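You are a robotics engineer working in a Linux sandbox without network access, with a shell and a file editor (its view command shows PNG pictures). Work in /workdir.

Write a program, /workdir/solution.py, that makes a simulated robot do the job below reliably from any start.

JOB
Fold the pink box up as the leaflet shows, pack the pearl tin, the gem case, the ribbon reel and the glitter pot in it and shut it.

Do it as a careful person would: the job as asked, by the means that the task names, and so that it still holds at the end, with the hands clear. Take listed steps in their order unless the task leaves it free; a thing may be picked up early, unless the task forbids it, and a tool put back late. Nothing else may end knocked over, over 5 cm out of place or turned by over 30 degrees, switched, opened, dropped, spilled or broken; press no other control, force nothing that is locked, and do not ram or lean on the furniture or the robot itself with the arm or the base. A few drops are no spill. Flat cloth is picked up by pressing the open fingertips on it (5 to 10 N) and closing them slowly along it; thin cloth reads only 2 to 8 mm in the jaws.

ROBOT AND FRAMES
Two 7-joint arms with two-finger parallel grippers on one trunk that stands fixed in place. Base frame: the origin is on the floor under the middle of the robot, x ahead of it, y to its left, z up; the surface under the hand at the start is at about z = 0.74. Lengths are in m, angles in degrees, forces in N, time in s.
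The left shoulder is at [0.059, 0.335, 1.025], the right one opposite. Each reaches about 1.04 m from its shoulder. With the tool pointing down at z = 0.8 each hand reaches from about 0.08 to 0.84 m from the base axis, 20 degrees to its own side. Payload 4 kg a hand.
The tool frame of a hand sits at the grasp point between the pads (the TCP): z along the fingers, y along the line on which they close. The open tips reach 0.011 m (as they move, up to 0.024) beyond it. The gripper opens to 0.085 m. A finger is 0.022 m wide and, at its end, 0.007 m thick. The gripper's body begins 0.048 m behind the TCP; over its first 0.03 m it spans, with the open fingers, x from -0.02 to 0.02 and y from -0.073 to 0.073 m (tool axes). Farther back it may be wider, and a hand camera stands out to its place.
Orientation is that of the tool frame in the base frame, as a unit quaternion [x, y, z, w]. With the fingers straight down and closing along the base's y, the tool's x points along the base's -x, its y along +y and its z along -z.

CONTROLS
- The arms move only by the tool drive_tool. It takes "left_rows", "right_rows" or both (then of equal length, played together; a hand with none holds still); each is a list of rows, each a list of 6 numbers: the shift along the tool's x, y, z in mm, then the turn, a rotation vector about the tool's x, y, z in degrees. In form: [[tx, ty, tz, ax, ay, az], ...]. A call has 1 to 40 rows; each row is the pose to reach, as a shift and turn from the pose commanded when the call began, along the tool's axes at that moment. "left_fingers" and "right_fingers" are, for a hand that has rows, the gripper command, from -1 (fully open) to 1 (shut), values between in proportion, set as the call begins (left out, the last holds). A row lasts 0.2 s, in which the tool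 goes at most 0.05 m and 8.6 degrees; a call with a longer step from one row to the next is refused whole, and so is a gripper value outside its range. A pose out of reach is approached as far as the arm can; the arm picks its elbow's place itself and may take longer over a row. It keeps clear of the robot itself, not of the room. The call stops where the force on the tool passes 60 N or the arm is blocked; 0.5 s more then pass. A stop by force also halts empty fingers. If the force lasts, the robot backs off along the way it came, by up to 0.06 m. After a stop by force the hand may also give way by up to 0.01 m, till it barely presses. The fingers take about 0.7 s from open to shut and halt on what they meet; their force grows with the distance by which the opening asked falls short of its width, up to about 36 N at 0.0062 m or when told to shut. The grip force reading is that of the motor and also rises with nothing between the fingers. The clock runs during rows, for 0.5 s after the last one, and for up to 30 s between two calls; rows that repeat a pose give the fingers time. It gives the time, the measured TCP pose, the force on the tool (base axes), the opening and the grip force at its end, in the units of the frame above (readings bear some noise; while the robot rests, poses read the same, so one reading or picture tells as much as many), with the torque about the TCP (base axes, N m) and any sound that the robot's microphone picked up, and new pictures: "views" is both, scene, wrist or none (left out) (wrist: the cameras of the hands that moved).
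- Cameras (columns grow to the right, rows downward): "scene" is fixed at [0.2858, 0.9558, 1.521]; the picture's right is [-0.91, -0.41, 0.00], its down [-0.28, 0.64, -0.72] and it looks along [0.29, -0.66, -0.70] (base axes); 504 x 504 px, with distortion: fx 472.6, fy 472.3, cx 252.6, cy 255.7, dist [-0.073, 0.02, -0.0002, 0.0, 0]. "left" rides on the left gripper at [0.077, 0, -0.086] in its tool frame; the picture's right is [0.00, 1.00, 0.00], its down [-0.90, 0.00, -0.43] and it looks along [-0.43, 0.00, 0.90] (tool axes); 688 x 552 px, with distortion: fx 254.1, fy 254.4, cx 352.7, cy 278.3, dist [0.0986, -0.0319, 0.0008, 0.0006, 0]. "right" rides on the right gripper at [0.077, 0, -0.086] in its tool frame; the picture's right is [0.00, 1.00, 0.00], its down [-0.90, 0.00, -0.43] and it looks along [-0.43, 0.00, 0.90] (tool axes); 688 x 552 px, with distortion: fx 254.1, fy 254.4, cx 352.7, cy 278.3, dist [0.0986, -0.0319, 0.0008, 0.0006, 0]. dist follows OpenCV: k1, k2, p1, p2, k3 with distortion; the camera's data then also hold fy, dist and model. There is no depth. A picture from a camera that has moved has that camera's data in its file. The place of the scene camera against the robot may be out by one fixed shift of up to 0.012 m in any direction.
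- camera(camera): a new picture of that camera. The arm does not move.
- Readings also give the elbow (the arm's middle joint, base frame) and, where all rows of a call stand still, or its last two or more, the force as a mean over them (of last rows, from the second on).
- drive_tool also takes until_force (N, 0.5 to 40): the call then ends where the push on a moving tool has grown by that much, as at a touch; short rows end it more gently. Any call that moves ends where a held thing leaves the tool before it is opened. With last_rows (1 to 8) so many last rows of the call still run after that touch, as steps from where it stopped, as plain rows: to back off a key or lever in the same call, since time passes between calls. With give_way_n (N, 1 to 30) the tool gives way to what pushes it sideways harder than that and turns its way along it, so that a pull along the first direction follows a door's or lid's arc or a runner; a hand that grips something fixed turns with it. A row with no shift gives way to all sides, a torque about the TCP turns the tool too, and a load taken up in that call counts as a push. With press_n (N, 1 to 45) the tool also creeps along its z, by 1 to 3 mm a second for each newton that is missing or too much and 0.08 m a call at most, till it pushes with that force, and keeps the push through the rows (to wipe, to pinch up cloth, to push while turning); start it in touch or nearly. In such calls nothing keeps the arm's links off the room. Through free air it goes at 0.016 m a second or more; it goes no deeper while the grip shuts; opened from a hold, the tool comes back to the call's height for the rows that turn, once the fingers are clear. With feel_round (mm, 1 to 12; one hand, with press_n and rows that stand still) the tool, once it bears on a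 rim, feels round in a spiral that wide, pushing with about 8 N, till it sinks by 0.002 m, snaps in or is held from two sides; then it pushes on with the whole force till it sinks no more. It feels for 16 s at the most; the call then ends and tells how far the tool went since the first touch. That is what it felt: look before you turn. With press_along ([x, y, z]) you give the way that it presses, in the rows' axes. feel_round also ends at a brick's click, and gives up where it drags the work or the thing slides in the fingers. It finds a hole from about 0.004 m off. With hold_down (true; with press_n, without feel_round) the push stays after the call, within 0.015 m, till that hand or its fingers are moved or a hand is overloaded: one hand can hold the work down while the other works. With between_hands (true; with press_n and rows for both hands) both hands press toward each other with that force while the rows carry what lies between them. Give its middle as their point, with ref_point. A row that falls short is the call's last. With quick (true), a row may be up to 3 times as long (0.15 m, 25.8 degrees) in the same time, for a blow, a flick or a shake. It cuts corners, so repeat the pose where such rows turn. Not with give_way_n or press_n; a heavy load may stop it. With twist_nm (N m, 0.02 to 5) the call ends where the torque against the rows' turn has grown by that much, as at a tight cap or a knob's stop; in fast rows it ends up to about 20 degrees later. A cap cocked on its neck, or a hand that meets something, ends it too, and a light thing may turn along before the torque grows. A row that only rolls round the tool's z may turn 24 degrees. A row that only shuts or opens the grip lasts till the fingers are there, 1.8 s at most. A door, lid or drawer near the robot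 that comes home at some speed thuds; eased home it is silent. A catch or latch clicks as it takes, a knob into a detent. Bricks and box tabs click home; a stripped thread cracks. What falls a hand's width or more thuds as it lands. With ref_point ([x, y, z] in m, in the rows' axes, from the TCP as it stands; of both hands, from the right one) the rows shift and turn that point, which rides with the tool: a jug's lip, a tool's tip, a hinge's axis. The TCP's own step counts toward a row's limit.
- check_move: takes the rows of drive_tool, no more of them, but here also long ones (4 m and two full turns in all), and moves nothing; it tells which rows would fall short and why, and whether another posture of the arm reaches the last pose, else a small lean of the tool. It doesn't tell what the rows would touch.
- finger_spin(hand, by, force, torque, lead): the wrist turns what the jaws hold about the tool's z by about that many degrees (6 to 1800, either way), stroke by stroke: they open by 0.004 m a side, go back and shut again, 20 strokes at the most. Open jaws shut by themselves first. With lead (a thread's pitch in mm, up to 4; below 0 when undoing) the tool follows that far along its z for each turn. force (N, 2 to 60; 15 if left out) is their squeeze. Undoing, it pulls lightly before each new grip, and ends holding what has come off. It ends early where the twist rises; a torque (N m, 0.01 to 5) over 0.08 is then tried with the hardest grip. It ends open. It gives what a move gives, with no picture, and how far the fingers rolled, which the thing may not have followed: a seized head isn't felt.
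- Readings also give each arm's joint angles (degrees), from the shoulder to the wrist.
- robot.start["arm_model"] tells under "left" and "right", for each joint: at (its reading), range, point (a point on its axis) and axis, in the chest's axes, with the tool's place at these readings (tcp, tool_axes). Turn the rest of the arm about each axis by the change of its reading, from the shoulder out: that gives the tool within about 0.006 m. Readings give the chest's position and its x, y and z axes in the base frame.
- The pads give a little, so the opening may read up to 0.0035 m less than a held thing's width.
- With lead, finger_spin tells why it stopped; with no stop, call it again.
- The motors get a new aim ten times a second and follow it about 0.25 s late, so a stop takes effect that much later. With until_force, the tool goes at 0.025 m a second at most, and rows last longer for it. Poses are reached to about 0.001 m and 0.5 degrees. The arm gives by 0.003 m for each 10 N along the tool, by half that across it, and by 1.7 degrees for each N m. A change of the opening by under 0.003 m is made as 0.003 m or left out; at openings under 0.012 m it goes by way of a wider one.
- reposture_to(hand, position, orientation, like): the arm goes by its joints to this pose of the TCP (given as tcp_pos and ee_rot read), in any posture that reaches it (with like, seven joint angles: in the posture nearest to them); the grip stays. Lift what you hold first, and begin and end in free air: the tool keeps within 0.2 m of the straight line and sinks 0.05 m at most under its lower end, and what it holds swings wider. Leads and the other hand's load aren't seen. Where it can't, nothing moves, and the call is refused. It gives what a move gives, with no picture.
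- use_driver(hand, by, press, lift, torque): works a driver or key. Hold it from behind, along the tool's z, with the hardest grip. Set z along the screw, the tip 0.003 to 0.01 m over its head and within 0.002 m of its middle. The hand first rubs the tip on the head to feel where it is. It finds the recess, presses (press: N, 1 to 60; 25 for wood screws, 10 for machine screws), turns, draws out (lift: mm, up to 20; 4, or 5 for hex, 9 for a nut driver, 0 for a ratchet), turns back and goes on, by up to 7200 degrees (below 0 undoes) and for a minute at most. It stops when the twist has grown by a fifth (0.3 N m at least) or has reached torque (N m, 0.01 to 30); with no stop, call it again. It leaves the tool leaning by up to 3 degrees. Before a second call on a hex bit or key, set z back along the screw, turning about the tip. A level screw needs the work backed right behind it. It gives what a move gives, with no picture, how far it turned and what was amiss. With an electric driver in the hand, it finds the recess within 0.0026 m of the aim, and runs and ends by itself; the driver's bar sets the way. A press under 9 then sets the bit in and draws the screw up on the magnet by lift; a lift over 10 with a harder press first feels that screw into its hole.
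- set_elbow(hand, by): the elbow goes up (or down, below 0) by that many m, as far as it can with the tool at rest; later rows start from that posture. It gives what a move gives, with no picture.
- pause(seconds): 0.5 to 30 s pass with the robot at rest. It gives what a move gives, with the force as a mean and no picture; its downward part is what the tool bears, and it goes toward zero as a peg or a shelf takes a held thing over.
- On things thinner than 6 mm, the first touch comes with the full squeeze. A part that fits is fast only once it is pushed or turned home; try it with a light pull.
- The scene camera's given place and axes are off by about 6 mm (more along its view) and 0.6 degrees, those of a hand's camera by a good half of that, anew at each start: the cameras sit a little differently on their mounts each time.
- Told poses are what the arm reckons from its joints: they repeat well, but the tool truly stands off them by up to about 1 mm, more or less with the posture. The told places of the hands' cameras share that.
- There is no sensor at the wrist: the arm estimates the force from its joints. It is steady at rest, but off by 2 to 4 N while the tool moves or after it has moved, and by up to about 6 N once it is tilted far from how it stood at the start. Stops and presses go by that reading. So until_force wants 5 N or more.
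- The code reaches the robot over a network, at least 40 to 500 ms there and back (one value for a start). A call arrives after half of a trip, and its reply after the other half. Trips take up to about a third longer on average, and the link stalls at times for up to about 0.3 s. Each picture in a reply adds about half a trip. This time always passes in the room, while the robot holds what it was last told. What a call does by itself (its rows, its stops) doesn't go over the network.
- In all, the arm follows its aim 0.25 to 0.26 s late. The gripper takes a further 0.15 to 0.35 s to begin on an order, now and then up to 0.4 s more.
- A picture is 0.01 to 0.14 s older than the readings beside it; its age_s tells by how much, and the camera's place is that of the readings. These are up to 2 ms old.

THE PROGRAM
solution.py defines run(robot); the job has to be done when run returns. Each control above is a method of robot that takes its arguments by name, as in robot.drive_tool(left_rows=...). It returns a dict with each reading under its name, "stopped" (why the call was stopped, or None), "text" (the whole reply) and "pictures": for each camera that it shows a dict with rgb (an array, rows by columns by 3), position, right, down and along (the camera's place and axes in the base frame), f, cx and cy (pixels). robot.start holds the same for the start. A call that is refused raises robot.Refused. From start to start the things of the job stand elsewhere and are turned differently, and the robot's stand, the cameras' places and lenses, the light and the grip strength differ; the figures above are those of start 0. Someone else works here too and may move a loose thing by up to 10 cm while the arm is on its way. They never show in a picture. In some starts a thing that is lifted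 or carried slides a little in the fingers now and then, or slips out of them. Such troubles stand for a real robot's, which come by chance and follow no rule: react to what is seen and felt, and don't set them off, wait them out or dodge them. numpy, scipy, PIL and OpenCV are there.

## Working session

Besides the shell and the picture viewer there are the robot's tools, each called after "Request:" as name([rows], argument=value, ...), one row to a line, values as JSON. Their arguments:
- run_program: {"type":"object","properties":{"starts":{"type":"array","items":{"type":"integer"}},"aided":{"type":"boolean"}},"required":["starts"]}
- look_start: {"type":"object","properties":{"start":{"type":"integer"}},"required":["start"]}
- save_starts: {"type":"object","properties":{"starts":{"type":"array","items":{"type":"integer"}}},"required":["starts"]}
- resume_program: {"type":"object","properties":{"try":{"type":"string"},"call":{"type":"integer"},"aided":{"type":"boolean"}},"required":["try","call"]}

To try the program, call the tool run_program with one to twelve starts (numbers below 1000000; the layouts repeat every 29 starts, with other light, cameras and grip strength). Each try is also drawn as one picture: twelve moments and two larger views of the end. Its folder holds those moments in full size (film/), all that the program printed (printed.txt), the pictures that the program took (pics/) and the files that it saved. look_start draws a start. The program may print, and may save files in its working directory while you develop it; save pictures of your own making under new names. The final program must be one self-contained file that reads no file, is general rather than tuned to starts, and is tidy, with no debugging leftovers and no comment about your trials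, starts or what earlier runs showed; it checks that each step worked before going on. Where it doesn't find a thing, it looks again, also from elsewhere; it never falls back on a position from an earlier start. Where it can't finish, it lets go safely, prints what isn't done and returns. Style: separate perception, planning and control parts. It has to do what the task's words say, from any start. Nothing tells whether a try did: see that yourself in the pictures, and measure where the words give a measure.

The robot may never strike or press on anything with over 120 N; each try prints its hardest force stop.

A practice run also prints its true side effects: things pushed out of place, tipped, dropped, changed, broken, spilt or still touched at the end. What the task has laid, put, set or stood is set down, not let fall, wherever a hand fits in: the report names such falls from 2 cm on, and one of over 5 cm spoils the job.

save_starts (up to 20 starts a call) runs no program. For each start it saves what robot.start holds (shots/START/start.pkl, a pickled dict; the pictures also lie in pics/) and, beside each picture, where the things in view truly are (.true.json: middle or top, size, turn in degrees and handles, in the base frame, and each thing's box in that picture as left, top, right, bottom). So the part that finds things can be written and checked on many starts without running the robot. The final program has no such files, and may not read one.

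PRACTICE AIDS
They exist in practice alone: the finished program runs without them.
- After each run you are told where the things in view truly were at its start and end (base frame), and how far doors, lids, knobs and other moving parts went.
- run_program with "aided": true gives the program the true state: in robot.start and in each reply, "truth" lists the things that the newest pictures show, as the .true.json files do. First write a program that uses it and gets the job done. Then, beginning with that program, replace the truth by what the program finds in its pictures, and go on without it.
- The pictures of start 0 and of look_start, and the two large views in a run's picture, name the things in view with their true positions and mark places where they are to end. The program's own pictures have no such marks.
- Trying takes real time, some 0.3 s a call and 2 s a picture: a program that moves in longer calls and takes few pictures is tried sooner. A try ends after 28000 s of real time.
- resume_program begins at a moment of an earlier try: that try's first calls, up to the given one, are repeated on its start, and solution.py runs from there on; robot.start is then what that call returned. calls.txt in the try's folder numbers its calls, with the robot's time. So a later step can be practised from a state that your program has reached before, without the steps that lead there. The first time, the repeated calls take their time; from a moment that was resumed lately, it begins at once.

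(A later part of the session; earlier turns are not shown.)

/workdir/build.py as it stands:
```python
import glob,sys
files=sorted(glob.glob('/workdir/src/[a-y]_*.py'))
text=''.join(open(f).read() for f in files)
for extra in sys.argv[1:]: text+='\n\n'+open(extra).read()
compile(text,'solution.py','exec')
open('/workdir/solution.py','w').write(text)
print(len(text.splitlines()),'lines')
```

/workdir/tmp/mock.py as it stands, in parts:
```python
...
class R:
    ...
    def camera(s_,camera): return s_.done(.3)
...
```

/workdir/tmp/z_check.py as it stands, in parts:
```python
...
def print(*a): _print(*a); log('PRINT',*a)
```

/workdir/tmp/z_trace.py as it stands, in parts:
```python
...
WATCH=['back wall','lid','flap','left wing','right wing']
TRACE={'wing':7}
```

```bash
cd /workdir; cat src/f_place.py src/g_arms.py
```

```text
# ------------------------------------------------------------------- room for the arms and the box

SHOULDER = vec(59, 335, 285)
UPPER_ARM, FOREARM, WRIST_TO_TIP = 420.8, 314.3, 333.5
SWIVEL = 18
TRUNK_FRONT, ARM_GAP = 30, 120
HAND_BALLS = np.array([(0, 0, -12, 14), (0, 0, -40, 18), (0, 36, -82, 28), (0, -36, -82, 28), (0, 0, -125, 46),
                       (80, 0, -122, 30), (0, 0, -185, 48), (61, 22, -205, 32), (61, -22, -205, 32),
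                       (0, 0, -260, 48), (0, 0, -333, 55)], float)


def hand_balls(tip, axes):
    """Balls (x, y, z, radius) that cover a hand."""
    centres = tip[..., None, :] + HAND_BALLS[:, :3] @ np.swapaxes(axes, -1, -2)
    return np.concatenate([centres, np.broadcast_to(HAND_BALLS[:, 3:], centres.shape[:-1] + (1,))], -1)


def arm_posture(hand, tip, axes):
    """Joint angles, elbow and wrist that reach a world pose with the elbow up and a little outward."""
    s = SIGN[hand]
    shoulder, wrist = SHOULDER * [1, s, 1], tip - WRIST_TO_TIP * axes[..., 2]
    line = unit(wrist - shoulder)
    span = np.clip(np.linalg.norm(wrist - shoulder, axis=-1, keepdims=True), 120, UPPER_ARM + FOREARM - 1)
    up = unit(Z - line * line[..., 2:])
    along = (UPPER_ARM ** 2 - FOREARM ** 2 + span ** 2) / (2 * span)
    elbow = shoulder + along * line + np.sqrt(UPPER_ARM ** 2 - along ** 2) * (
        cosd(SWIVEL) * up + s * sind(SWIVEL) * np.cross(up, line))
    links = [np.broadcast_to(Z, elbow.shape), unit(elbow - shoulder), unit(wrist - elbow), axes[..., 2]]
    pivots = [unit(np.cross(a, b)) for a, b in zip(links, links[1:])] + [-axes[..., 1]]
    joints = [-s * bearing(links[1])]
    for i in range(3):
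        joints.append(np.degrees(np.arccos(np.clip(dot(links[i], links[i + 1]), -1, 1))))
        joints.append(s * np.degrees(np.arctan2(dot(np.cross(pivots[i], pivots[i + 1]), links[i + 1]),
                                                dot(pivots[i], pivots[i + 1]))))
    return np.stack(joints, -1), elbow, wrist


def world_pose(place, pose):
    """A pose of the box frame in the world, for one place or many."""
    place = np.asarray(place, float)
    tip = to_world(place, pose[0][None])[..., 0, :]
    return tip, np.swapaxes(to_world(place * [0, 0, 1], pose[1].T), -1, -2)


class Room:
    """What stands on the table besides the box, and the table's near edge."""

    def __init__(self, tray, easel, edge):
        self.tray, self.easel, self.edge = tray, easel, edge

    def tray_gap(self, points):
        x, y, z = np.moveaxis(to_local(self.tray, points), -1, 0)
        return np.maximum(np.maximum(np.abs(x), np.abs(y)) - TRAY_HALF, z - TRAY_FLOOR - SUPPLY_HEIGHT)

    def easel_gap(self, points):
        x, y, z = np.moveaxis(to_local(self.easel, points), -1, 0)
        run, _, rise = unit(EASEL_TOP)
        return np.max([z * run - x * rise, np.abs(y - EASEL_WIDTH / 2) - EASEL_WIDTH / 2,
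                       z - EASEL_TOP[2], x - 2 * EASEL_TOP[0]], 0)

    def overhang(self, places):
        return self.edge - to_world(places, at_height(PANELS["base"].outline, 0))[..., 0].min(-1)

    def box_strain(self, places, angles):
        """By how many mm the box at each place falls short of a safe distance from things."""
        rim = box_points(angles, 40)
        rim = rim[np.unique(np.round(rim / 12), axis=0, return_index=True)[1]]
        points = to_world(places, rim)
        return np.max([12 - self.tray_gap(points).min(1), 22 - self.easel_gap(points).min(1),
                       self.overhang(places) / 4, (130 - points[..., 0].min(1)) / 2, np.zeros(len(places))], 0)

    def arm_strain(self, hand, tip, axes, last_roll=0):
        """How far poses overstep the arm's limits or safe distances, points along the arm, and the wrist's roll."""
        joints, elbow, wrist = arm_posture(hand, tip, axes)
        balls, roll = hand_balls(tip, axes), last_roll + wrap(joints[..., 6] - last_roll)
        span = np.linalg.norm(wrist - SHOULDER * [1, SIGN[hand], 1], axis=-1)
        strain = np.max([span - 715, 2 * (joints[..., 3] - 141), joints[..., 5] - 108, np.abs(roll) - 166,
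                         TRUNK_FRONT - wrist[..., 0],
                         8 - (self.tray_gap(balls[..., :3]) - balls[..., 3]).min(-1),
                         20 - (self.easel_gap(balls[..., :3]) - balls[..., 3]).min(-1), np.zeros(span.shape)], 0)
        shoulder = SHOULDER * [1, SIGN[hand], 1]
        line = [elbow + part * (end - elbow) for end in (shoulder, wrist) for part in (0.3, 0.65, 1)]
        line += [elbow, wrist + 80 * axes[..., 2]]
        return strain, np.stack(line, -2), roll

    def plan_strain(self, plan, places):
        """The worst strain of a plan's poses with the box at each place."""
        worst, lines, last, rolls = np.zeros(len(places)), {}, {}, dict.fromkeys(HANDS, 0)
        for move in (move for phase in plan.values() for move in phase):
            for hand, path in move.paths.items():
                for pose in path:
                    if hand in last and np.abs(hand_balls(*pose) - hand_balls(*last[hand])).max() < 12:
                        continue
                    strain, lines[hand], rolls[hand] = self.arm_strain(hand, *world_pose(places, pose), rolls[hand])
                    worst, last[hand] = np.maximum(worst, strain), pose
                    if len(lines) == 2:
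                        gaps = np.linalg.norm(lines["left"][:, :, None] - lines["right"][:, None], axis=-1)
                        worst = np.maximum(worst, (ARM_GAP - gaps.min((1, 2))) / 2)
        return worst


def look_poses(room, place, height):
    """World poses from which the two cameras see the box slantwise from opposite sides."""
    heading = place[2] if abs(place[2]) < 25 else 0
    focus = np.clip(to_world(place, 55 * X), [380, -30, 0], [530, 240, 0])
    poses = {}
    for hand, s in SIGN.items():
        outward = heading + 90 * s
        tips = focus + 100 * toward(outward) + height * Z - lattice([0, 30, 60, 90], [0], [0])
        axes = tool(outward, 25, outward)
        gaps = room.easel_gap(hand_balls(tips, axes)[:, 0, :3])
        poses[hand] = (tips[np.argmax(np.minimum(gaps, 70))], axes)
    return poses


def survey_poses(place):
    """Three pairs of world poses over the blank, the cameras a quarter turn farther round in each."""
    middle = np.clip(to_world(place, 55 * X), [400, -20, 0], [490, 220, 0])
    return [{hand: (middle + 140 * s * Y + 265 * Z, tool(180 + s * azimuth)) for hand, s in SIGN.items()}
            for azimuth in (90, 180, 255)]


def packing_view(place, tray, viewpoint):
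    """One of several world poses from which the right camera sees the tray and the inside of the box."""
    share, ahead, height = ((0.6, 0, 170), (0.3, -20, 200), (0.9, -60, 210), (0.9, 70, 210))[viewpoint % 4]
    return vec(*(share * tray + (1 - share) * place)[:2], height) + ahead * X, tool(0)


def grip_heading(room, place, angles, name, spots):
    """The hand's heading in the box frame for taking a supply, clear of the box, the tray and the others."""
    supply, spot = SUPPLIES[name], spots[name]
    if supply.length > supply.width:
        return (spot[2] - place[2] + 90) % 180 - 90
    rim = outline_points(rectangle(-TRAY_HALF, -TRAY_HALF, TRAY_HALF, TRAY_HALF), 6)[0]
    around = np.vstack([to_world(place, box_points(angles, 8)), to_world(room.tray, at_height(rim, TRAY_RIM - 7))]
                       + [to_world(other, at_height(supply_pattern(SUPPLIES[key])[0], 14))
                          for key, other in spots.items() if key != name])
    finger = supply.width / 2 + 11
    half = np.array([(7, finger, -4, 5), (-7, finger, -4, 5), (0, 46, -45, 14), (0, 55, -80, 20), (80, 0, -122, 30)])
    balls = np.vstack([half, half * [1, -1, 1, 1]])

    def clearance(heading):
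        centres = foot_of(place, room.tray, spot) + 7.5 * Z + balls[:, :3] @ tool(place[2] + heading).T
        return min(np.min(np.linalg.norm(centres[:, None] - around, axis=2) - balls[:, 3:]), 6)

    return max(sorted(range(-90, 91, 15), key=abs), key=clearance)


def park_pose(hand, other_ys):
    """Out of the way of the other hand, yet no farther out than need be: there may be a wall."""
    y = min(max(other_ys) + 330, 410) if hand == "left" else np.clip(min(other_ys) - 330, -290, -120)
    return vec(380, y, 240), tool(60 * SIGN[hand])


def with_roll(hand, pose, roll):
    """The pose turned about the tool's own axis so that the last joint reads `roll`."""
    return pose[0], pose[1] @ turn(Z, SIGN[hand] * (roll - arm_posture(hand, *pose)[0][6]))


Slide = namedtuple("Slide", "hand pose route")


def plan_slide(room, place, angles, plans):
    """Slide the box by a side wall to where the first plan, and as far as may be the later ones, have room."""
    def line(start, low, high, step):
        return start + step * np.arange(np.floor(min(low - start, 0) / step), np.ceil(max(high - start, 0) / step) + 1)

    axes = [line(place[0], 330, 620, 15), line(place[1], -40, 380, 15), line(place[2], -40, 40, 5)]
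    places = lattice(*axes)
    start = np.argmin(np.abs(places - place).sum(1))
    box = room.box_strain(places, angles)

    ends = np.flatnonzero((np.abs(places[:, 2]) < 31) & (box < box.min() + 6))
    cost = 20 * (room.plan_strain(plans[0], places[ends]) + box[ends])
    ends, cost = ends[cost < cost.min() + 100], cost[cost < cost.min() + 100]
    cost += np.abs(places[ends, 2] + 5) / 8
    for rank, plan in enumerate(plans[1:]):
        cost += np.minimum(room.plan_strain(plan, places[ends]), 10) * 0.8 ** rank

    index = np.arange(len(places)).reshape([len(axis) for axis in axes])
    links = []
    for shift in lattice([-1, 0, 1], [-1, 0, 1], [-1, 0, 1])[14:].astype(int):
        a = index[tuple(slice(max(-d, 0), n - max(d, 0)) for d, n in zip(shift, index.shape))]
        b = index[tuple(slice(max(d, 0), n - max(-d, 0)) for d, n in zip(shift, index.shape))]
        links.append((a.ravel(), b.ravel(), np.full(a.size, np.linalg.norm(shift))))
    a, b, length = (np.concatenate(part) for part in zip(*links))

    best = (np.inf, None)
    for side in (side for side in HANDS if angles.get(f"{side} side", 0) > 60):
        for hand, camera in ((hand, camera) for hand in HANDS for camera in (0, 180)):
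            pose = wall_grip(side, angles, camera)
            strain, _, roll = room.arm_strain(hand, *world_pose(place, pose))
            if strain > 8:
                continue
            strain = np.maximum(box, room.arm_strain(hand, *world_pose(places, pose), roll)[0])
            toll = np.where(strain > max(10, strain[start] + 1), 1e4, 0.15 + strain ** 2 / 20)
            graph = sparse.csr_matrix((length * (toll[a] + toll[b]) / 2, (a, b)), (len(places), len(places)))
            distance, previous = dijkstra(graph, False, start, return_predecessors=True)
            total = cost + distance[ends] + (camera != 0) + (hand != side)
            if total.min() < min(best[0], 4e3):
                route = [ends[np.argmin(total)]]
                while route[-1] != start:
                    route.append(previous[route[-1]])
                best = (total.min(), Slide(hand, pose, places[route[::-1]]))
    return best[1]


def plan_first_side(room, place, side, angles):
    """The way to fold up a side that suits the blank where it lies, and its strain."""
    plans = [plan_side(side, angles, mover, camera_turn, holder_turn)
             for camera_turn in (0, 180) for holder_turn in (0, 90, -90) for mover in (side, OTHER[side])]
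    strains = [room.plan_strain(plan, place[None])[0] + 0.2 * rank for rank, plan in enumerate(plans)]
    return plans[np.argmin(strains)], min(strains)


# ===================================================================================== control

FULL_OPENING = 85.0


class OutOfReach(Trouble):
    """An arm cannot follow its path from the posture that it is in."""


def subdivide(starts, paths, step):
    """Rows along paths that are played together, none longer than `step` or turning too far."""
    rows = {hand: [starts[hand]] for hand in paths}
    for vias in zip(*paths.values()):
        legs = [(rows[hand], rows[hand][-1], via) for hand, via in zip(paths, vias)]
        need = max(max(np.linalg.norm(b[0] - a[0]) / step, angle_between(a[1], b[1]) / (8 if step > 20 else 6))
                   for _, a, b in legs)
        count = max(int(np.ceil(need - 1e-3)), 1)
        for row, a, b in legs:
            swing = Rotation.from_matrix(b[1] @ a[1].T).as_rotvec()
            row += [(a[0] + part * (b[0] - a[0]), cv2.Rodrigues(part * swing)[0] @ a[1])
                    for part in np.arange(1, count + 1) / count]
    return {hand: row[1:] for hand, row in rows.items()}


class Arms:
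    """Moves the hands through world poses and keeps the latest readings."""

    def __init__(self, robot):
        self.robot, self.reading, self.clicks = robot, dict(robot.start), 0
        self.opening = {hand: self.width(hand) for hand in HANDS}
        self.load = dict.fromkeys(HANDS, 0.0)
        self.aim = {hand: self.tcp(hand) for hand in HANDS}

    def call(self, control, **arguments):
        try:
            reply = getattr(self.robot, control)(**arguments)
        except self.robot.Refused as refusal:
            raise Trouble(f"{control} was refused: {refusal}")
        self.reading.update(reply)
        self.clicks += sum(line.count("click") for line in reply["text"].splitlines() if "heard" in line)
        return reply

    def width(self, hand):
        return 1000 * self.reading[f"{hand}_grip_width"]

    def force(self, hand):
        return np.array(self.reading[f"{hand}_ft_force"], float)

    def joints(self, hand):
        return np.array(self.reading[f"{hand}_joint angles"], float)

    def elbow(self, hand):
        return 1000 * np.array(self.reading[f"{hand}_elbow"], float) - TABLE

    def tcp(self, hand):
        return (1000 * np.array(self.reading[f"{hand}_tcp_pos"], float) - TABLE,
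                Rotation.from_quat(self.reading[f"{hand}_ee_rot"]).as_matrix())

    def reach(self, hand):
        return fingertip_reach(max(self.opening[hand], self.load[hand]))

    def pose(self, hand):
        return backed(self.tcp(hand), -self.reach(hand))

    def balls(self, hand):
        """Balls that cover a hand and its arm, as they stand."""
        balls, elbow = hand_balls(*self.pose(hand)), self.elbow(hand)
        arm = np.vstack([np.linspace(elbow, end, 6) for end in (balls[-1, :3], SHOULDER * [1, SIGN[hand], 1])])
        return np.vstack([balls, np.c_[arm, np.full(len(arm), 60.0)]])

    def sync(self, *hands):
        """Take the measured poses for the commanded ones."""
        self.aim.update({hand: self.tcp(hand) for hand in hands})

    def relative(self, hand, poses):
        origin, axes = self.aim[hand]
        return [np.r_[(p - origin) @ axes, Rotation.from_matrix(axes.T @ r).as_rotvec(degrees=True)].tolist()
                for p, r in poses]

    def drive(self, paths, step=30, openings=None, **options):
        """Drive along the paths; True if the move ended early at a touch that was asked for."""
        self.opening.update(openings or {})
        self.load.update({hand: 0.0 for hand in HANDS if self.opening[hand] > 0})
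        options.update({f"{hand}_fingers": float(1 - 2 * min(opening / FULL_OPENING, 1))
                        for hand, opening in (openings or {}).items()})
        rows = {hand: [backed(pose, self.reach(hand)) for pose in path] for hand, path in paths.items()}
        for _ in range(20):
            rows = subdivide(self.aim, rows, step)
            turned = np.max([[angle_between(self.aim[hand][1], r) for _, r in row] for hand, row in rows.items()], 0)
            count = min(40, np.argmax(np.r_[turned, 180] > 160))
            reply = self.call("drive_tool", **options,
                              **{f"{hand}_rows": self.relative(hand, row[:count]) for hand, row in rows.items()})
            self.aim.update({hand: row[count - 1] for hand, row in rows.items()})
            options = {key: value for key, value in options.items() if not key.endswith("fingers")}
            count = self.rows_done(reply, list(rows), count)
            if count is None:
                return True
            rows = {hand: row[count:] for hand, row in rows.items()}
            if not any(rows.values()):
                return False
        raise Trouble("a move makes no headway")

    def rows_done(self, reply, hands, count):
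        """How many rows of a call need no repeating; None after a touch."""
        stop = reply["stopped"] or ""
        short = re.search(r"(\w+) hand out of reach.*row (\d+): .*short by ([\d.]+) m and ([\d.]+) deg", reply["text"])
        if stop:
            self.sync(*hands)
            if "as was asked" in stop:
                return None
            if "held thing left" in stop and not any(self.load[hand] for hand in hands):
                return max(int(re.search(r"row (\d+)", stop)[1]) - 2, 0)
            raise (OutOfReach if "robot's body" in stop else Trouble)(stop.split(";")[0])
        if short:
            self.sync(*hands)
            if float(short[3]) > 0.008 or float(short[4]) > 6:
                raise OutOfReach(short[0])
            return int(short[2])
        return count

    def roll_angle(self, hand):
        """What the last joint would read here with the arm in its standard posture."""
        measured = self.joints(hand)[6]
        return measured + wrap(arm_posture(hand, *self.pose(hand))[0][6] - measured)

    def roll_for(self, poses):
        """Roll the hands where they are, as the poses will need it, and put strayed elbows back."""
        turns = {hand: SIGN[hand] * (np.clip(arm_posture(hand, *pose)[0][6], -160, 160) - self.roll_angle(hand))
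                 for hand, pose in poses.items()}
        most = max(abs(angle) for angle in turns.values())
        calls = int(np.ceil(most / 170)) if most > 30 else 0
        for _ in range(calls):
            count = int(np.ceil(most / calls / 22))
            self.call("drive_tool", **{f"{hand}_rows": [[0, 0, 0, 0, 0, float(angle * (i + 1) / count / calls)]
                                                        for i in range(count)] for hand, angle in turns.items()})
        self.sync(*poses)
        for hand in poses:
            self.restore_elbow(hand)

    def restore_elbow(self, hand):
        if np.linalg.norm(self.elbow(hand) - arm_posture(hand, *self.pose(hand))[1]) > 60:
            with suppress(Trouble):
                self.reposture(hand, self.pose(hand), self.roll_angle(hand))

    def reposture(self, hand, pose, roll=None):
        """Go to a pose by the joints, into the standard posture."""
        joints, (tcp, axes) = arm_posture(hand, *pose)[0], backed(pose, self.reach(hand))
        joints[6] = joints[6] if roll is None else roll
        self.call("reposture_to", hand=hand, position=((tcp + TABLE) / 1000).tolist(),
                  orientation=Rotation.from_matrix(axes).as_quat().tolist(), like=joints.tolist())
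        self.sync(hand)

    def straighten(self, paths):
        """Go to a pose in free air and put a strayed elbow back there."""
        self.drive(paths)
        self.restore_elbow(*paths)

    def travel(self, paths, openings=None):
        """From high over the table to the paths' ends."""
        self.roll_for({hand: path[-1] for hand, path in paths.items()})
        try:
            self.drive(paths, 40, openings)
        except OutOfReach:
            for hand, path in paths.items():
                self.reposture(hand, path[-1])
        self.sync(*paths)

    def come_back(self, poses):
        """Go to poses high over the table, and only there roll the hands."""
        try:
            self.drive({hand: [with_roll(hand, pose, np.clip(self.roll_angle(hand), -150, 150))]
                        for hand, pose in poses.items()}, 40, dict.fromkeys(poses, 0))
        except Trouble:
            self.withdraw(170)
        self.travel({hand: [pose] for hand, pose in poses.items()})

    def grip(self, paths, width):
        """Shut the fingers on a thing of a known width."""
        (hand, (pose,)), = paths.items()
        self.load[hand] = width
        self.drive({hand: [pose] * 4}, openings={hand: 0})
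        self.check_grip(hand)

    def check_grip(self, hand):
        if not max(self.load[hand] - 5, 1) < self.width(hand) < self.load[hand] + 3:
            raise Trouble(f"the {hand} fingers stand at {self.width(hand):.0f} mm and do not hold what they should")

    def hold_down(self, paths, force):
        """Set the fingertips down and keep them pressing."""
        (hand, (pose,)), = paths.items()
        self.drive(paths)
        self.drive({hand: [pose] * 4}, press_n=force, press_along=(-Z @ pose[1]).tolist(), hold_down=True)
        self.sync(hand)

    def let_go(self, paths):
        """End a press by rising straight up, then go on."""
        hand, = paths
        self.sync(hand)
        pose = self.pose(hand)
        self.drive({hand: [raised(pose, pose[0][2] + 40)]}, 20)
        self.sync(hand)
        self.drive(paths)

    def dwell(self, _, seconds):
        if seconds:
            self.call("pause", seconds=seconds)

    def withdraw(self, height):
        """Open what grips, and draw both hands out along their fingers and up to a height."""
        for hand in HANDS:
            self.sync(hand)
            pose, width, self.load[hand] = self.pose(hand), self.width(hand), 0.0
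            with suppress(Trouble):
                if width > 1.5:
                    self.drive({hand: [pose] * 4}, openings={hand: max(width + 8, 24)})
            with suppress(Trouble):
                if width > 1.5 or pose[0][2] < height - 5:
                    self.let_go({hand: [raised(backed(pose, 40), max(height, pose[0][2] + 40))]})
```

```bash
cd /workdir; cat src/h_job.py
```

```text
# ------------------------------------------------------------------------------------- the job

class Job:
    """What is known of the table, and the work on it."""

    def __init__(self, robot):
        self.arms = Arms(robot)
        self.mounts = {camera: np.zeros(6) for camera in ("scene", *HANDS)}
        self.place, self.angles, self.room = None, {}, None
        self.unsettled = None

    # Looking

    def view(self, camera, picture=None):
        picture = picture or self.arms.call("camera", camera=camera)["pictures"][camera]
        blockers = np.vstack([self.arms.balls(hand) for hand in HANDS if hand != camera])
        return View(camera, picture, self.arms.width(camera) if camera in HANDS else None, self.mounts[camera], blockers)

    def survey(self):
        """Find the blank and what stands around it, and calibrate the cameras on the blank."""
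        first = [self.view(camera, picture) for camera, picture in self.arms.reading["pictures"].items()]
        views = first
        for _ in range(3):
            place = search_box(views, vec(480, 100, 0), {}, (200, 280, 180))
            views = []
            for poses in survey_poses(place):
                self.arms.travel({hand: [pose] for hand, pose in poses.items()}, dict.fromkeys(HANDS, 0))
                views += [self.view(hand) for hand in HANDS]
            views.append(self.view("scene"))
            self.place, _, quality = fit_box(views, search_box(views, place, {}, (30, 30, 8)), {}, self.mounts)
            tray, tray_quality = find_tray(first + views)
            if quality > 0.7 and tray_quality > 0.2:
                edge = find_table_edge(views, min(self.place[0] - 60, tray[0] - 70))
                self.room = Room(tray, find_easel(first + views[:2])[0], edge)
                return
            for mount in self.mounts.values():
                mount[:] = 0
            views = views[-3:]
        raise Trouble("the blank and the tray are not both to be found")

    def look(self, usual=()):
        """Stand back and see where the box is and how the hinges that were worked on stand."""
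        elsewhere, lost = survey_poses(self.place), False
        height = 235 if "lid" in usual or "lid" in self.angles else 196
        for attempt in range(5):
            self.arms.come_back(elsewhere[attempt % 3] if lost else look_poses(self.room, self.place, height))
            place, angles, quality = track_box([self.view(hand) for hand in HANDS], self.place, self.angles, dict(usual))
            lost = quality < 0.45
            if not lost:
                far = np.linalg.norm(place[:2] - self.place[:2]) > 40
                self.place, self.angles = place, {**angles, "tabs": self.arms.clicks}
                if not far:
                    return
        raise Trouble("the box is not to be seen")

    def glance(self, hands):
        """Make sure, right before touching it, that the box is still where it was."""
        if has_moved([self.view(hand) for hand in hands], self.place, self.angles):
            raise Trouble("the box has been moved")

    # Carrying plans out

    def perform(self, moves):
        """Make moves of the box frame; True if the last one ended at a touch."""
        touched = False
        for move in moves:
            paths = {hand: [world_pose(self.place, pose) for pose in path] for hand, path in move.paths.items()}
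            touched = getattr(self.arms, move.control)(paths, **move.options)
        return touched

    def take_hold(self, plan):
        self.perform(plan["reach"])
        self.glance(HANDS)
        self.perform(plan["hold"])

    def feel_edge(self, moves):
        """Push against a card edge, and correct the box's place by where it stopped the fingers."""
        self.perform(moves)
        (hand, path), = moves[-1].paths.items()
        before, after = (to_world(self.place, tip) for tip, _ in path[-2:])
        outward = unit((before - after) * [1, 1, 0])
        offset = (self.arms.pose(hand)[0] - after) @ outward - FEEL_DEPTH
        if abs(offset) > 6:
            raise Trouble("the card's edge is not felt where it should be")
        self.place = self.place + offset * outward
        return hand, outward

    def make_room(self, plans):
        """Slide the box by one of its walls if the next plan has no room where it is, or it is too near the edge."""
        strain = max(self.room.plan_strain(plans[0], self.place[None])[0], self.room.overhang(self.place) - 25)
        slide = plan_slide(self.room, self.place, self.angles, plans) if strain > 4 else None
        if slide is None or self.room.plan_strain(plans[0], slide.route[-1:])[0] > strain - 3:
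            return
        hand, pose, route = slide
        self.arms.come_back({OTHER[hand]: park_pose(OTHER[hand], world_pose(route, pose)[0][:, 1])})
        self.perform([travel({hand: backed(pose, 75)}, {hand: 34})])
        self.glance([hand])
        self.perform([drive(hand, [pose], 15), grip(hand, pose)])
        try:
            self.arms.drive({hand: [world_pose(place, pose) for place in route[1:]]}, 15)
        finally:
            tip, axes = self.arms.pose(hand)
            self.place = min(route, key=lambda place: np.linalg.norm(world_pose(place, pose)[0] - tip)
                             + angle_between(world_pose(place, pose)[1], axes))
        self.perform([fingers(hand, pose, 20), drive(hand, [backed(pose, 75)])])
        self.look()

    # The kinds of work

    def lift_edge(self, plan):
        for phase in LIFTS:
            hand, outward = self.feel_edge(plan["feel"])
            self.perform(plan[phase])
            if self.arms.force(hand) @ outward > 4:
                return
            self.perform(plan["withdraw"])
        raise Trouble("the card's edge keeps slipping off the fingers")

    def crease(self, plan):
        self.take_hold(plan)
        if "feel" in plan:
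            self.lift_edge(plan)
        self.perform(plan["fold"])

    def crease_inner_wall(self, plan):
        self.take_hold(plan)
        if "feel" in plan:
            self.feel_edge(plan["feel"])
            self.perform(plan["lift"])
        try:
            self.perform(plan["grip"])
        except Trouble:
            self.perform(plan["miss"])
            raise
        self.perform(plan["crease"])

    def roll_front(self, plan):
        self.take_hold(plan)
        clicks = self.arms.clicks
        self.perform(plan["roll"] + plan["lock"])
        for _ in range(3):
            self.perform(plan["squeeze"])
            if self.arms.clicks >= clicks + 2:
                break
        self.perform(plan["leave"])

    def shut(self, plan):
        self.take_hold(plan)
        try:
            for phase in ("swing", "tuck", "press"):
                self.perform(plan[phase])
        finally:
            self.perform(plan["leave"])

    # Packing

    def pack(self, _):
        self.arms.come_back({"left": park_pose("left", [self.place[1] + 100])})
        viewpoint = 0
        for _ in range(16):
            self.arms.come_back({"right": packing_view(self.place, self.room.tray, viewpoint)})
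            view = self.view("right")
            if has_moved([view], self.place, self.angles):
                raise Trouble("the box has been moved")
            spots = find_supplies(view, self.place, self.room.tray)
            left = [name for name in SUPPLIES if name not in spots or not is_packed(self.place, spots[name])]
            name = self.unsettled or next(iter(left), None)
            if name is None:
                self.angles["packed"] = 1
                return
            viewpoint = 0 if name in spots else viewpoint + 1
            if name in spots:
                try:
                    self.put_in(name, spots)
                except Trouble as trouble:
                    print(f"{name}: {trouble}")
                    self.arms.withdraw(100)
        raise Trouble(f"the {name} is not packed")

    def put_in(self, name, spots):
        """Pack one supply. It is unsettled from the lift on, so that it is taken up again if it slips out."""
        box, tray, self.unsettled = self.place, self.room.tray, None

        def plan_for(spot):
            heading = grip_heading(self.room, box, self.angles, name, {**spots, name: spot})
            return plan_supply(name, to_local(box, foot_of(box, tray, spot)), heading)

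        self.perform(plan_for(spots[name])["reach"])
        spot = find_supply(self.view("right"), name, spots[name], 12, box, tray)
        if spot is None:
            raise Trouble("it has been moved")
        plan = plan_for(spot)
        if self.perform(plan["lower"]):
            raise Trouble("something is in the fingers' way")
        self.perform(plan["grip"])
        held = find_supply(self.view("right"), name, spot, 30, box, tray)
        if held is not None and np.linalg.norm(held[:2] - spot[:2]) > 9:
            raise Trouble("it is held off its middle")
        self.unsettled = name
        for phase in ("lift", "carry", "set down"):
            self.perform(plan[phase])
            self.arms.check_grip("right")
        self.perform(plan["release"])
        self.unsettled = None

    # The whole

    def carry_out(self, step, later):
        for attempt in range(4):
            if step.is_done(self.angles, slack=6 * attempt):
                return
            try:
                self.make_room(plans_ahead([step, *later], self.angles))
                step.work(self, step.plan(self.angles))
            except Trouble as trouble:
                print(f"{step.title}: {trouble}")
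                self.arms.withdraw(120)
            self.look({name: usual for name, (usual, _) in step.leaves.items() if name in PANELS})
        if not step.is_done(self.angles, slack=20):
            raise Trouble("it does not come right")


class Step(namedtuple("Step", "title plan work leaves")):
    """`leaves` gives, for each hinge, the usual angle after the step and the least that will do."""

    def is_done(self, angles, slack):
        return all(angles.get(name, 0) >= least - slack * least / 90 for name, (_, least) in self.leaves.items())


def plans_ahead(steps, angles):
    plans = []
    for step in steps:
        plans.append(step.plan(angles))
        angles = {**angles, **{name: usual for name, (usual, _) in step.leaves.items()}}
    return plans


def list_steps(job):
    def side_leaves(side):
        return {f"{side} side": (88, 70), f"{side} front ear": (-18, -90), f"{side} back ear": (-18, -90)}

    first = min(HANDS, key=lambda side: plan_first_side(job.room, job.place, side, {})[1])
    return [
        Step(f"fold up the {first} side", lambda angles: plan_first_side(job.room, job.place, first, angles)[0],
             Job.crease, side_leaves(first)),
        Step(f"fold up the {OTHER[first]} side", partial(plan_side, OTHER[first]), Job.crease, side_leaves(OTHER[first])),
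        *[Step(f"turn in the {side} front ear", partial(plan_ear, side, "front"),
               Job.crease, {f"{side} front ear": (79, 68)}) for side in HANDS],
        Step("raise the front wall and crease the inner wall", plan_inner_wall, Job.crease_inner_wall,
             {"front wall": (32, 12), "inner wall": (49, 28)}),
        Step("roll the front wall and lock it", plan_roll, Job.roll_front,
             {"front wall": (89, 78), "wall top": (86, 0), "inner wall": (92, 0), "tabs": (2, 1)}),
        *[Step(f"turn in the {side} back ear", partial(plan_ear, side, "back"),
               Job.crease, {f"{side} back ear": (102, 88)}) for side in HANDS],
        Step("fold the back wall", plan_back_wall, Job.crease, {"back wall": (44, 34), "base": (-44, -90)}),
        *[Step(f"crease the {side} wing", partial(plan_wing, side),
               Job.crease, {f"{side} wing": (101, 93)}) for side in HANDS],
        Step("crease the flap", plan_flap, Job.crease, {"flap": (48, 36)}),
        Step("set the box back on its base", plan_righting, Job.crease, {"base": (0, -10)}),
        Step("pack the supplies", plan_packing, Job.pack, {"packed": (1, 1)}),
        Step("shut the lid", plan_shutting, Job.shut, {"back wall": (88, 80), "lid": (94, 85), "flap": (86, 0)}),
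    ]


def run(robot):
    job, steps = Job(robot), None
    try:
        job.survey()
        job.look()
        steps = list_steps(job)
        while steps:
            job.carry_out(steps[0], steps[1:])
            steps.pop(0)
    except Trouble as trouble:
        print(f"Giving up: {trouble}. Not done:", ", ".join(step.title for step in steps) if steps else "everything")
        job.arms.withdraw(200)
```

Request:
resume_program(try="076_start181", call=269, aided=true)

```text
start 181: the program ran to its end; ended at 609 s after 34 calls; force stops 0; side effects: none; picture: runs/077_start181/film.png
truly, at the start (base frame, m): pink box middle [0.381, 0.155, 0.741], turned -78.0 degrees; pearl tin middle [0.496, -0.22, 0.754], turned 160.0 degrees; pink box inside top [0.383, 0.156, 0.743], turned -78.0 degrees; gem case middle [0.417, -0.191, 0.754], turned 160.0 degrees; ribbon reel middle [0.525, -0.141, 0.754], turned 160.0 degrees; glitter pot middle [0.446, -0.112, 0.754], turned 160.0 degrees; pink box back wall middle [0.475, 0.176, 0.741], turned to -0.0 degrees (shut 90.0, open 0.0); supplies tray middle [0.471, -0.166, 0.745], turned 160.0 degrees; pink box right back ear middle [0.498, 0.068, 0.741], turned to 0.0 degrees (shut 90.0, open 0.0); pink box right side middle [0.405, 0.047, 0.741], turned to 0.0 degrees (shut 90.0, open 0.0); pink box left back ear middle [0.451, 0.284, 0.741], turned to 0.0 degrees (shut 90.0, open 0.0); pink box left side middle [0.358, 0.263, 0.741], turned to 0.0 degrees (shut 90.0, open 0.0); pink box lid middle [0.563, 0.195, 0.741], turned to 0.0 degrees (shut 90.0, open 0.0); pink box front wall middle [0.288, 0.135, 0.741], turned to -0.0 degrees (shut 90.0, open 0.0); pink box right lid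 wing middle [0.588, 0.098, 0.741], turned to 0.0 degrees (shut 90.0, open 0.0); pink box wall top middle [0.261, 0.129, 0.741], turned to -0.0 degrees (shut 90.0, open 0.0)
truly, at the end (base frame, m): pink box middle [0.411, 0.057, 0.79], turned -84.0 degrees; pearl tin middle [0.496, -0.22, 0.754], turned 160.0 degrees; pink box inside top [0.413, 0.057, 0.79], turned -84.0 degrees; gem case middle [0.417, -0.191, 0.754], turned 160.0 degrees; ribbon reel middle [0.525, -0.141, 0.754], turned 160.0 degrees; glitter pot middle [0.446, -0.112, 0.754], turned 160.0 degrees; pink box left front ear middle [0.371, 0.11, 0.854], turned to 89.6 degrees (shut 90.0, open 0.0); pink box right front ear middle [0.383, -0.004, 0.854], turned to 89.6 degrees (shut 90.0, open 0.0); pink box wall top middle [0.394, 0.055, 0.872], turned to 81.2 degrees (shut 90.0, open 0.0); pink box left side middle [0.418, 0.144, 0.808], turned to 90.0 degrees (shut 90.0, open 0.0); pink box right side middle [0.436, -0.028, 0.808], turned to 89.6 degrees (shut 90.0, open 0.0); pink box inner wall middle [0.381, 0.054, 0.853], turned to 97.9 degrees (shut 90.0, open 0.0); pink box front wall middle [0.375, 0.053, 0.856], turned to 89.5 degrees (shut 90.0, open 0.0); pink box left back ear middle [0.467, 0.123, 0.765], turned to 100.0 degrees (shut 90.0, open 0.0); pink box right back ear middle [0.48, 0.004, 0.765], turned to 100.0 degrees (shut 90.0, open 0.0); pink box left lid wing middle [0.572, 0.152, 0.759], turned to 101.3 degrees (shut 90.0, open 0.0)
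truly, parts that move: pink box back wall turns from 90 (shut) to 0 (open) degrees: -0 at the start, -0.8 to 91.3 on the way, 42.7 at the end; pink box right back ear turns from 90 (shut) to 0 (open) degrees: 0 at the start, -27.9 to 169.6 on the way, 100 at the end; pink box right side turns from 90 (shut) to 0 (open) degrees: 0 at the start, 0 to 146.5 on the way, 89.6 at the end; pink box left back ear turns from 90 (shut) to 0 (open) degrees: 0 at the start, -37.6 to 170 on the way, 100 at the end; pink box left side turns from 90 (shut) to 0 (open) degrees: 0 at the start, 0 to 148.9 on the way, 90 at the end; pink box lid turns from 90 (shut) to 0 (open) degrees: 0 at the start, -0.4 to 1.1 on the way, -0 at the end; pink box front wall turns from 90 (shut) to 0 (open) degrees: -0 at the start, -0 to 90.7 on the way, 89.5 at the end; pink box right lid wing turns from 90 (shut) to 0 (open) degrees: 0 at the start, 0 to 172 on the way, 101.6 at the end
```

```bash
cd /workdir; ls runs/077_start181; cat runs/077_start181/log.txt; cat runs/077_start181/printed.txt; grep -n -i -A12 "right wing" runs/076_start181/log.txt | head -60; cat tmp/z_check.py
```

```text
calls.txt
film
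film.png
log.txt
pics
printed.txt
rec001_glance.pkl
rec002_look.pkl
solution.py
states.txt
575s    travel right+left box [18.8  1.2] 0.1 BW 43 LID -0 FLAP 0 LW 101 RW 0 [ 0 -3  1] [-4  0  0] [199  25  99] [ 200 -143   99]
575s 1 glance moved False [18.6  3.1  0.1]
579s    hold_down left box [18.8  1.2] 0.1 BW 43 LID 0 FLAP 0 LW 101 RW 0 [-11   3  34] [-4 -1 -1] [202  25   5] [ 199 -143  100]
582s    drive right box [19.8  1.1] 0.1 BW 43 LID 0 FLAP 0 LW 101 RW 0 [-13   3  38] [-1 -1  1] [202  25   5] [ 200 -146    7]
584s    drive right box [19.8  1.1] 0.1 BW 43 LID 0 FLAP 0 LW 101 RW 0 [-12   4  37] [ -4 -12   6] [202  24   5] [ 201 -133    0]
586s    via0 box [19.8  0.7] 0.1 BW 43 LID 0 FLAP 0 LW 101 RW 3 [-13   4  38] [  0 -16   0] [202  24   5] [ 201 -133    2]
588s    via7 box [19.8  0.7] 0.1 BW 43 LID 0 FLAP 0 LW 101 RW 31 [-12   4  38] [  0 -12   1] [202  24   5] [ 201 -128   20]
590s    via0 box [19.8  0.7] 0.1 BW 43 LID 0 FLAP 0 LW 101 RW 100 [-12   4  39] [-2 -4  4] [202  24   5] [201 -90  28]
592s    via7 box [19.8  0.7] 0.1 BW 43 LID 0 FLAP 0 LW 101 RW 170 [-12   4  39] [ 0 -2  4] [202  24   5] [201 -67   7]
593s    via14 box [19.8  0.7] 0.1 BW 43 LID 0 FLAP 0 LW 101 RW 172 [-12   4  39] [-1 -3  5] [202  24   5] [201 -66   6]
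599s    dwell  box [19.8  0.7] 0.1 BW 43 LID 0 FLAP 0 LW 101 RW 172 [-12   4  38] [-1 -3  5] [202  24   6] [201 -66   6]
601s    via0 box [19.8  0.7] 0.1 BW 43 LID 0 FLAP 0 LW 101 RW 116 [-12   4  39] [-1  1  0] [202  24   6] [200 -82  26]
603s    via7 box [19.8  0.7] 0.1 BW 43 LID 0 FLAP 0 LW 101 RW 102 [-12   4  39] [-1 -1  0] [202  24   6] [ 199 -125  100]
605s    let_go left box [19.8  0.7] 0.1 BW 43 LID -0 FLAP 0 LW 101 RW 102 [ 0 -2 -2] [-2 -1  0] [200  25 101] [ 200 -125  100]
608s 2 look [392  54   6] err [-19.   -3.1  -0.1] q0.65 RW 100/102 
16:607s PRINT crease the right wing: the card's edge keeps slipping off the fingers
17-615s 28 look [392  54   6] err  q0.70 RW 3/999 
18-650s 30 look [393  54   6] err  q0.65 RW 100/999 
19-686s 32 look [393  54   6] err  q0.65 FLAP 44/999 
20-725s 34 look [394  55   6] err  q0.60 BASE -0/999 
21-738s 36 supplies pea[  71 -287] gem[  -6 -247] rib[ 109 -210] gli[  33 -170]
22-742s 37 near 12 pearl tin [-1.  3.]
23-747s 38 near 30 pearl tin [-2.  4.]
24-763s 40 supplies pea[30 32] gem[  -6 -247] rib[ 108 -211] gli[  33 -170]
25-767s 41 near 12 gem case [0. 1.]
26-772s 42 near 30 gem case [1. 3.]
27-787s 44 supplies pea[30 32] gem[ 29 -35] rib[ 107 -210] gli[  32 -170]
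28-790s 45 near 12 ribbon reel [-1.  0.]
import pickle,os
TN={n:'pink box '+n.replace('wing','lid wing').replace('flap','lid flap') for n in NAMES[1:]}
SH={n:''.join(w[0] for w in n.split()).upper() if ' ' in n else n.upper() for n in NAMES}
class D: T={}; fresh={}; n=0; job=None; calls=0; ey=0
def true_state(T):
    A={n:T[t]['now'] for n,t in TN.items() if t in T}
    if 'pink box' not in T: return vec(0,0,0),A
    b=T['pink box']; h=b['yaw']+90
    ax=[np.array(T[n]['axis'])*k for n,k in(('pink box left side',1),('pink box right side',-1)) if n in T]
    if ax: h=h+wrap(bearing(ax[0])-h)/2
    return vec(1000*b['centre'][0],1000*b['centre'][1],wrap(h)),A
_call=Arms.call
def call(self,control,**a):
    r=_call(self,control,**a)
    for t in r.get('truth') or []: D.T[t['name']]=t; D.fresh[t['name']]=t
    if r['stopped'] and 'as was asked' not in r['stopped']: log('STOP',control,r['stopped'][:110])
    D.calls+=1
    if self.elbow('right')[1]<D.ey-8: D.ey=self.elbow('right')[1]; D.ey<-400 and D.job and log('ELBOW',control,np.round(self.elbow('right')),np.round(self.pose('right')[0]))
    if 'out of reach' in r['text']: log('REACH',control,re.findall(r'\w+ hand out of reach.*',r['text']),[np.round(self.joints(h)).tolist() for h in HANDS])
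    return r
Arms.call=call
def log(*a):
    open('log.txt','a').write(f"{D.job.arms.reading['time']:.0f}s "+' '.join(map(str,a))+'\n')
_view=Job.view
def view(self,camera,picture=None):
    D.job=self
    picture=picture or self.arms.call("camera",camera=camera)["pictures"][camera]
    v=_view(self,camera,picture)
    v.rec=dict(camera=camera,picture={**picture,'rgb':cv2.imencode('.png',np.asarray(picture['rgb']))[1]},opening=self.arms.width(camera) if camera in HANDS else None,mount=self.mounts[camera].copy(),blockers=v.blockers)
    return v
Job.view=view
def record(kind,views,**k):
    D.n+=1; pickle.dump(dict(kind=kind,views=[v.rec for v in views],T=dict(D.T),fresh=list(D.fresh),time=D.job.arms.reading['time'],**k),open(f'rec{D.n:03d}_{kind}.pkl','wb')); D.fresh={}
_track,_moved,_supplies,_supply,_tray=track_box,has_moved,find_supplies,find_supply,find_tray
def track_box(views,place,angles,usual):
    record('look',views,place=place,angles=dict(angles),changed=dict(usual))
    p,A,q=_track(views,place,angles,usual); tp,tA=true_state(D.T)
    log(D.n,'look',np.round(p).astype(int),'err',np.round(p-tp,1) if D.T else '','q%.2f'%q,' '.join(f"{SH[n]} {A[n]:.0f}/{tA.get(n,999):.0f}" for n in usual),'clicks %d'%D.job.arms.clicks if 'inner wall' in usual else '')
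    return p,A,q
def has_moved(views,place,angles):
    record('glance',views,place=place,angles=dict(angles))
    m=_moved(views,place,angles); tp,_=true_state(D.T)
    if m or (D.T and np.abs(tp-place).max()>4): log(D.n,'glance moved',m,np.round(tp-place,1))
    return m
def find_supplies(view,box,tray):
    record('supply',[view],place=box,angles=dict(D.job.angles),tray=tray)
    D.inner=True; S=_supplies(view,box,tray); D.inner=False
    log(D.n,'supplies',' '.join(n[:3]+(str(np.round(to_local(box,vec(*S[n][:2],0))[:2]).astype(int))+('e%.0f'%np.linalg.norm(S[n][:2]-1000*np.array(D.T[n]['centre'][:2])) if n in D.T else '') if n in S else ' NONE') for n in SUPPLIES))
    return S
def find_supply(view,name,centre,span,box,tray,*a):
    s=_supply(view,name,centre,span,box,tray,*a)
    if not D.inner:
        record('near',[view],name=name,centre=centre,tray=tray,box=box,span=span)
        log(D.n,'near',span,name,None if s is None else np.round(s[:2]-(1000*np.array(D.T[name]['centre'][:2]) if name in D.T else centre[:2]),1))
    return s
def find_tray(views):
    record('survey',views); r=_tray(views); D.trayq=r[1]; return r
_survey=Job.survey
def survey(self):
    _survey(self); p,_=true_state(D.T); r=self.room; t=D.T.get('supplies tray')
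    log('survey',np.round(self.place),'err',np.round(self.place-p,1),'tray',np.round(r.tray),'q%.2f'%D.trayq,'err',t and np.round(r.tray[:2]-1000*np.array(t['centre'][:2])),'easel',np.round(r.easel),'edge',r.edge)
Job.survey=survey
_carry=Job.carry_out
def carry_out(self,step,later):
    r=self.room
    open('states.txt','a').write(repr((D.calls,step.title,self.place.tolist(),{k:float(v) for k,v in self.angles.items()},(r.tray.tolist(),r.easel.tolist(),float(r.edge)),{k:v.tolist() for k,v in self.mounts.items()}))+'\n')
    _carry(self,step,later)
Job.carry_out=carry_out
_print=print
def print(*a): _print(*a); log('PRINT',*a)
```

```bash
cd /workdir; sed -n 268,292p runs/076_start181/calls.txt | cut -c1-330; echo; cat runs/077_start181/calls.txt | tail -36 | cut -c1-250
```

```text
268 572.5 s camera
269 572.7 s camera
270 578.8 s drive_tool
271 578.9 s camera
272 579.0 s camera
273 581.0 s drive_tool
274 582.4 s drive_tool
275 584.5 s drive_tool
276 586.6 s drive_tool
277 590.2 s drive_tool
278 591.3 s drive_tool
279 592.2 s drive_tool
280 594.4 s drive_tool
281 597.9 s drive_tool
282 598.9 s drive_tool
283 599.8 s drive_tool
284 602.0 s drive_tool
285 605.9 s drive_tool
286 606.8 s drive_tool
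287 607.7 s drive_tool
288 609.2 s drive_tool
289 610.1 s drive_tool
290 611.1 s drive_tool
291 612.9 s drive_tool
292 614.8 s drive_tool

268 572.5 s camera
269 572.7 s camera
270 575.0 s drive_tool
271 575.0 s camera
272 575.1 s camera
273 575.3 s camera
274 578.0 s drive_tool
275 579.4 s drive_tool
276 579.4 s camera
277 581.5 s drive_tool
278 581.6 s camera
279 583.8 s drive_tool
280 583.8 s camera
281 586.0 s drive_tool
282 586.0 s camera
283 588.0 s drive_tool
284 588.0 s camera
285 590.4 s drive_tool
286 590.5 s camera
287 592.5 s drive_tool
288 592.5 s camera
289 593.3 s drive_tool
290 593.3 s camera
291 598.9 s pause
292 598.9 s camera
293 600.9 s drive_tool
294 600.9 s camera
295 602.7 s drive_tool
296 602.7 s camera
297 603.7 s drive_tool
298 605.0 s drive_tool
299 605.1 s camera
300 606.6 s drive_tool
301 608.5 s drive_tool
302 608.6 s camera
303 608.7 s camera
```

```bash
cd /workdir; sed -i "s/TRACE={'wing':7}/TRACE={'wing':99}/" tmp/z_trace.py; python3 build.py tmp/z_check.py tmp/z_trace.py tmp/z_res.py
```

```text
1828 lines
```

Request:
resume_program(try="076_start181", call=269, aided=true)

```text
start 181: the program ran to its end; ended at 606 s after 26 calls; force stops 0; side effects: none; picture: runs/078_start181/film.png
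truly, at the start (base frame, m): pink box middle [0.381, 0.155, 0.741], turned -78.0 degrees; pearl tin middle [0.496, -0.22, 0.754], turned 160.0 degrees; pink box inside top [0.383, 0.156, 0.743], turned -78.0 degrees; gem case middle [0.417, -0.191, 0.754], turned 160.0 degrees; ribbon reel middle [0.525, -0.141, 0.754], turned 160.0 degrees; glitter pot middle [0.446, -0.112, 0.754], turned 160.0 degrees; pink box back wall middle [0.475, 0.176, 0.741], turned to -0.0 degrees (shut 90.0, open 0.0); supplies tray middle [0.471, -0.166, 0.745], turned 160.0 degrees; pink box right back ear middle [0.498, 0.068, 0.741], turned to 0.0 degrees (shut 90.0, open 0.0); pink box right side middle [0.405, 0.047, 0.741], turned to 0.0 degrees (shut 90.0, open 0.0); pink box left back ear middle [0.451, 0.284, 0.741], turned to 0.0 degrees (shut 90.0, open 0.0); pink box left side middle [0.358, 0.263, 0.741], turned to 0.0 degrees (shut 90.0, open 0.0); pink box lid middle [0.563, 0.195, 0.741], turned to 0.0 degrees (shut 90.0, open 0.0); pink box front wall middle [0.288, 0.135, 0.741], turned to -0.0 degrees (shut 90.0, open 0.0); pink box right lid wing middle [0.588, 0.098, 0.741], turned to 0.0 degrees (shut 90.0, open 0.0); pink box wall top middle [0.261, 0.129, 0.741], turned to -0.0 degrees (shut 90.0, open 0.0)
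truly, at the end (base frame, m): pink box middle [0.411, 0.057, 0.79], turned -84.0 degrees; pearl tin middle [0.496, -0.22, 0.754], turned 160.0 degrees; pink box inside top [0.413, 0.057, 0.79], turned -84.0 degrees; gem case middle [0.417, -0.191, 0.754], turned 160.0 degrees; ribbon reel middle [0.525, -0.141, 0.754], turned 160.0 degrees; glitter pot middle [0.446, -0.112, 0.754], turned 160.0 degrees; pink box left front ear middle [0.371, 0.11, 0.854], turned to 89.6 degrees (shut 90.0, open 0.0); pink box right front ear middle [0.383, -0.004, 0.854], turned to 89.6 degrees (shut 90.0, open 0.0); pink box wall top middle [0.394, 0.055, 0.872], turned to 81.2 degrees (shut 90.0, open 0.0); pink box left side middle [0.418, 0.144, 0.808], turned to 90.0 degrees (shut 90.0, open 0.0); pink box right side middle [0.436, -0.028, 0.808], turned to 89.6 degrees (shut 90.0, open 0.0); pink box inner wall middle [0.381, 0.053, 0.853], turned to 97.9 degrees (shut 90.0, open 0.0); pink box front wall middle [0.375, 0.053, 0.856], turned to 89.5 degrees (shut 90.0, open 0.0); pink box left back ear middle [0.467, 0.123, 0.765], turned to 100.0 degrees (shut 90.0, open 0.0); pink box right back ear middle [0.48, 0.004, 0.765], turned to 100.0 degrees (shut 90.0, open 0.0); pink box right lid wing middle [0.589, -0.004, 0.759], turned to 101.3 degrees (shut 90.0, open 0.0)
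truly, parts that move: pink box back wall turns from 90 (shut) to 0 (open) degrees: -0 at the start, -0 to 42.7 on the way, 42.7 at the end; pink box right back ear turns from 90 (shut) to 0 (open) degrees: 0 at the start, 0 to 100 on the way, 100 at the end; pink box right side turns from 90 (shut) to 0 (open) degrees: 0 at the start, 0 to 89.7 on the way, 89.6 at the end; pink box left back ear turns from 90 (shut) to 0 (open) degrees: 0 at the start, 0 to 100 on the way, 100 at the end; pink box left side turns from 90 (shut) to 0 (open) degrees: 0 at the start, 0 to 90 on the way, 90 at the end; pink box lid turns from 90 (shut) to 0 (open) degrees: 0 at the start, 0 to 0.1 on the way, -0 at the end; pink box front wall turns from 90 (shut) to 0 (open) degrees: -0 at the start, -0 to 89.5 on the way, 89.5 at the end; pink box right lid wing turns from 90 (shut) to 0 (open) degrees: 0 at the start, 0 to 172 on the way, 101.3 at the end
```

```bash
cd /workdir; cat runs/078_start181/log.txt
```

```text
576s    travel right+left box [18.8  1.2] 0.1 BW 43 LID -0 FLAP 0 LW 101 RW 0 [-1 -4  0] [-4  0  0] [198  24 100] [ 200 -144  100]
576s 1 glance moved False [18.6  3.1  0.1]
579s    hold_down left box [18.8  1.2] 0.1 BW 43 LID 0 FLAP 0 LW 101 RW 0 [-13   4  37] [-4  0 -1] [201  25   5] [ 199 -144  100]
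581s    drive right box [19.8  1.1] 0.1 BW 43 LID 0 FLAP 0 LW 101 RW 0 [-14   5  41] [-1 -1  1] [201  25   5] [ 199 -145    7]
583s    drive right box [19.8  1.1] 0.1 BW 43 LID 0 FLAP 0 LW 101 RW 0 [-13   5  40] [ -5 -12   7] [201  25   5] [ 199 -133    0]
587s    drive right box [19.8  0.6] 0.1 BW 43 LID 0 FLAP 0 LW 101 RW 30 [-14   5  40] [ -2 -11   1] [201  25   5] [ 200 -128   20]
591s    drive right box [19.8  0.6] 0.1 BW 43 LID 0 FLAP 0 LW 101 RW 172 [-13   4  40] [-2 -1  7] [201  24   5] [199 -66   6]
596s    dwell  box [19.8  0.6] 0.1 BW 43 LID 0 FLAP 0 LW 101 RW 172 [-13   4  40] [-2 -1  7] [201  24   6] [199 -66   6]
600s    drive right box [19.8  0.6] 0.1 BW 43 LID 0 FLAP 0 LW 101 RW 101 [-13   4  40] [-1  0 -1] [201  24   6] [ 200 -125   99]
603s    let_go left box [19.8  0.6] 0.1 BW 43 LID -0 FLAP 0 LW 101 RW 101 [ 0 -3 -1] [-1  0  0] [201  26 101] [ 201 -125   99]
606s 2 look [392  54   6] err [-19.1  -3.3  -0.1] q0.66 RW 101/101 
```

```bash
cd /workdir; cat > tmp/z_peek.py <<'E'
def run(robot):
    print(robot.start['text'][:1500])
    r=robot.camera(camera='right'); r=robot.camera(camera='left'); r=robot.camera(camera='scene')
    for t in r.get('truth') or []:
        if 'wing' in t['name'] or 'lid' in t['name']: print(t['name'],t.get('now'),t.get('centre'))
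E
python3 build.py tmp/z_peek.py
```

```text
1725 lines
```

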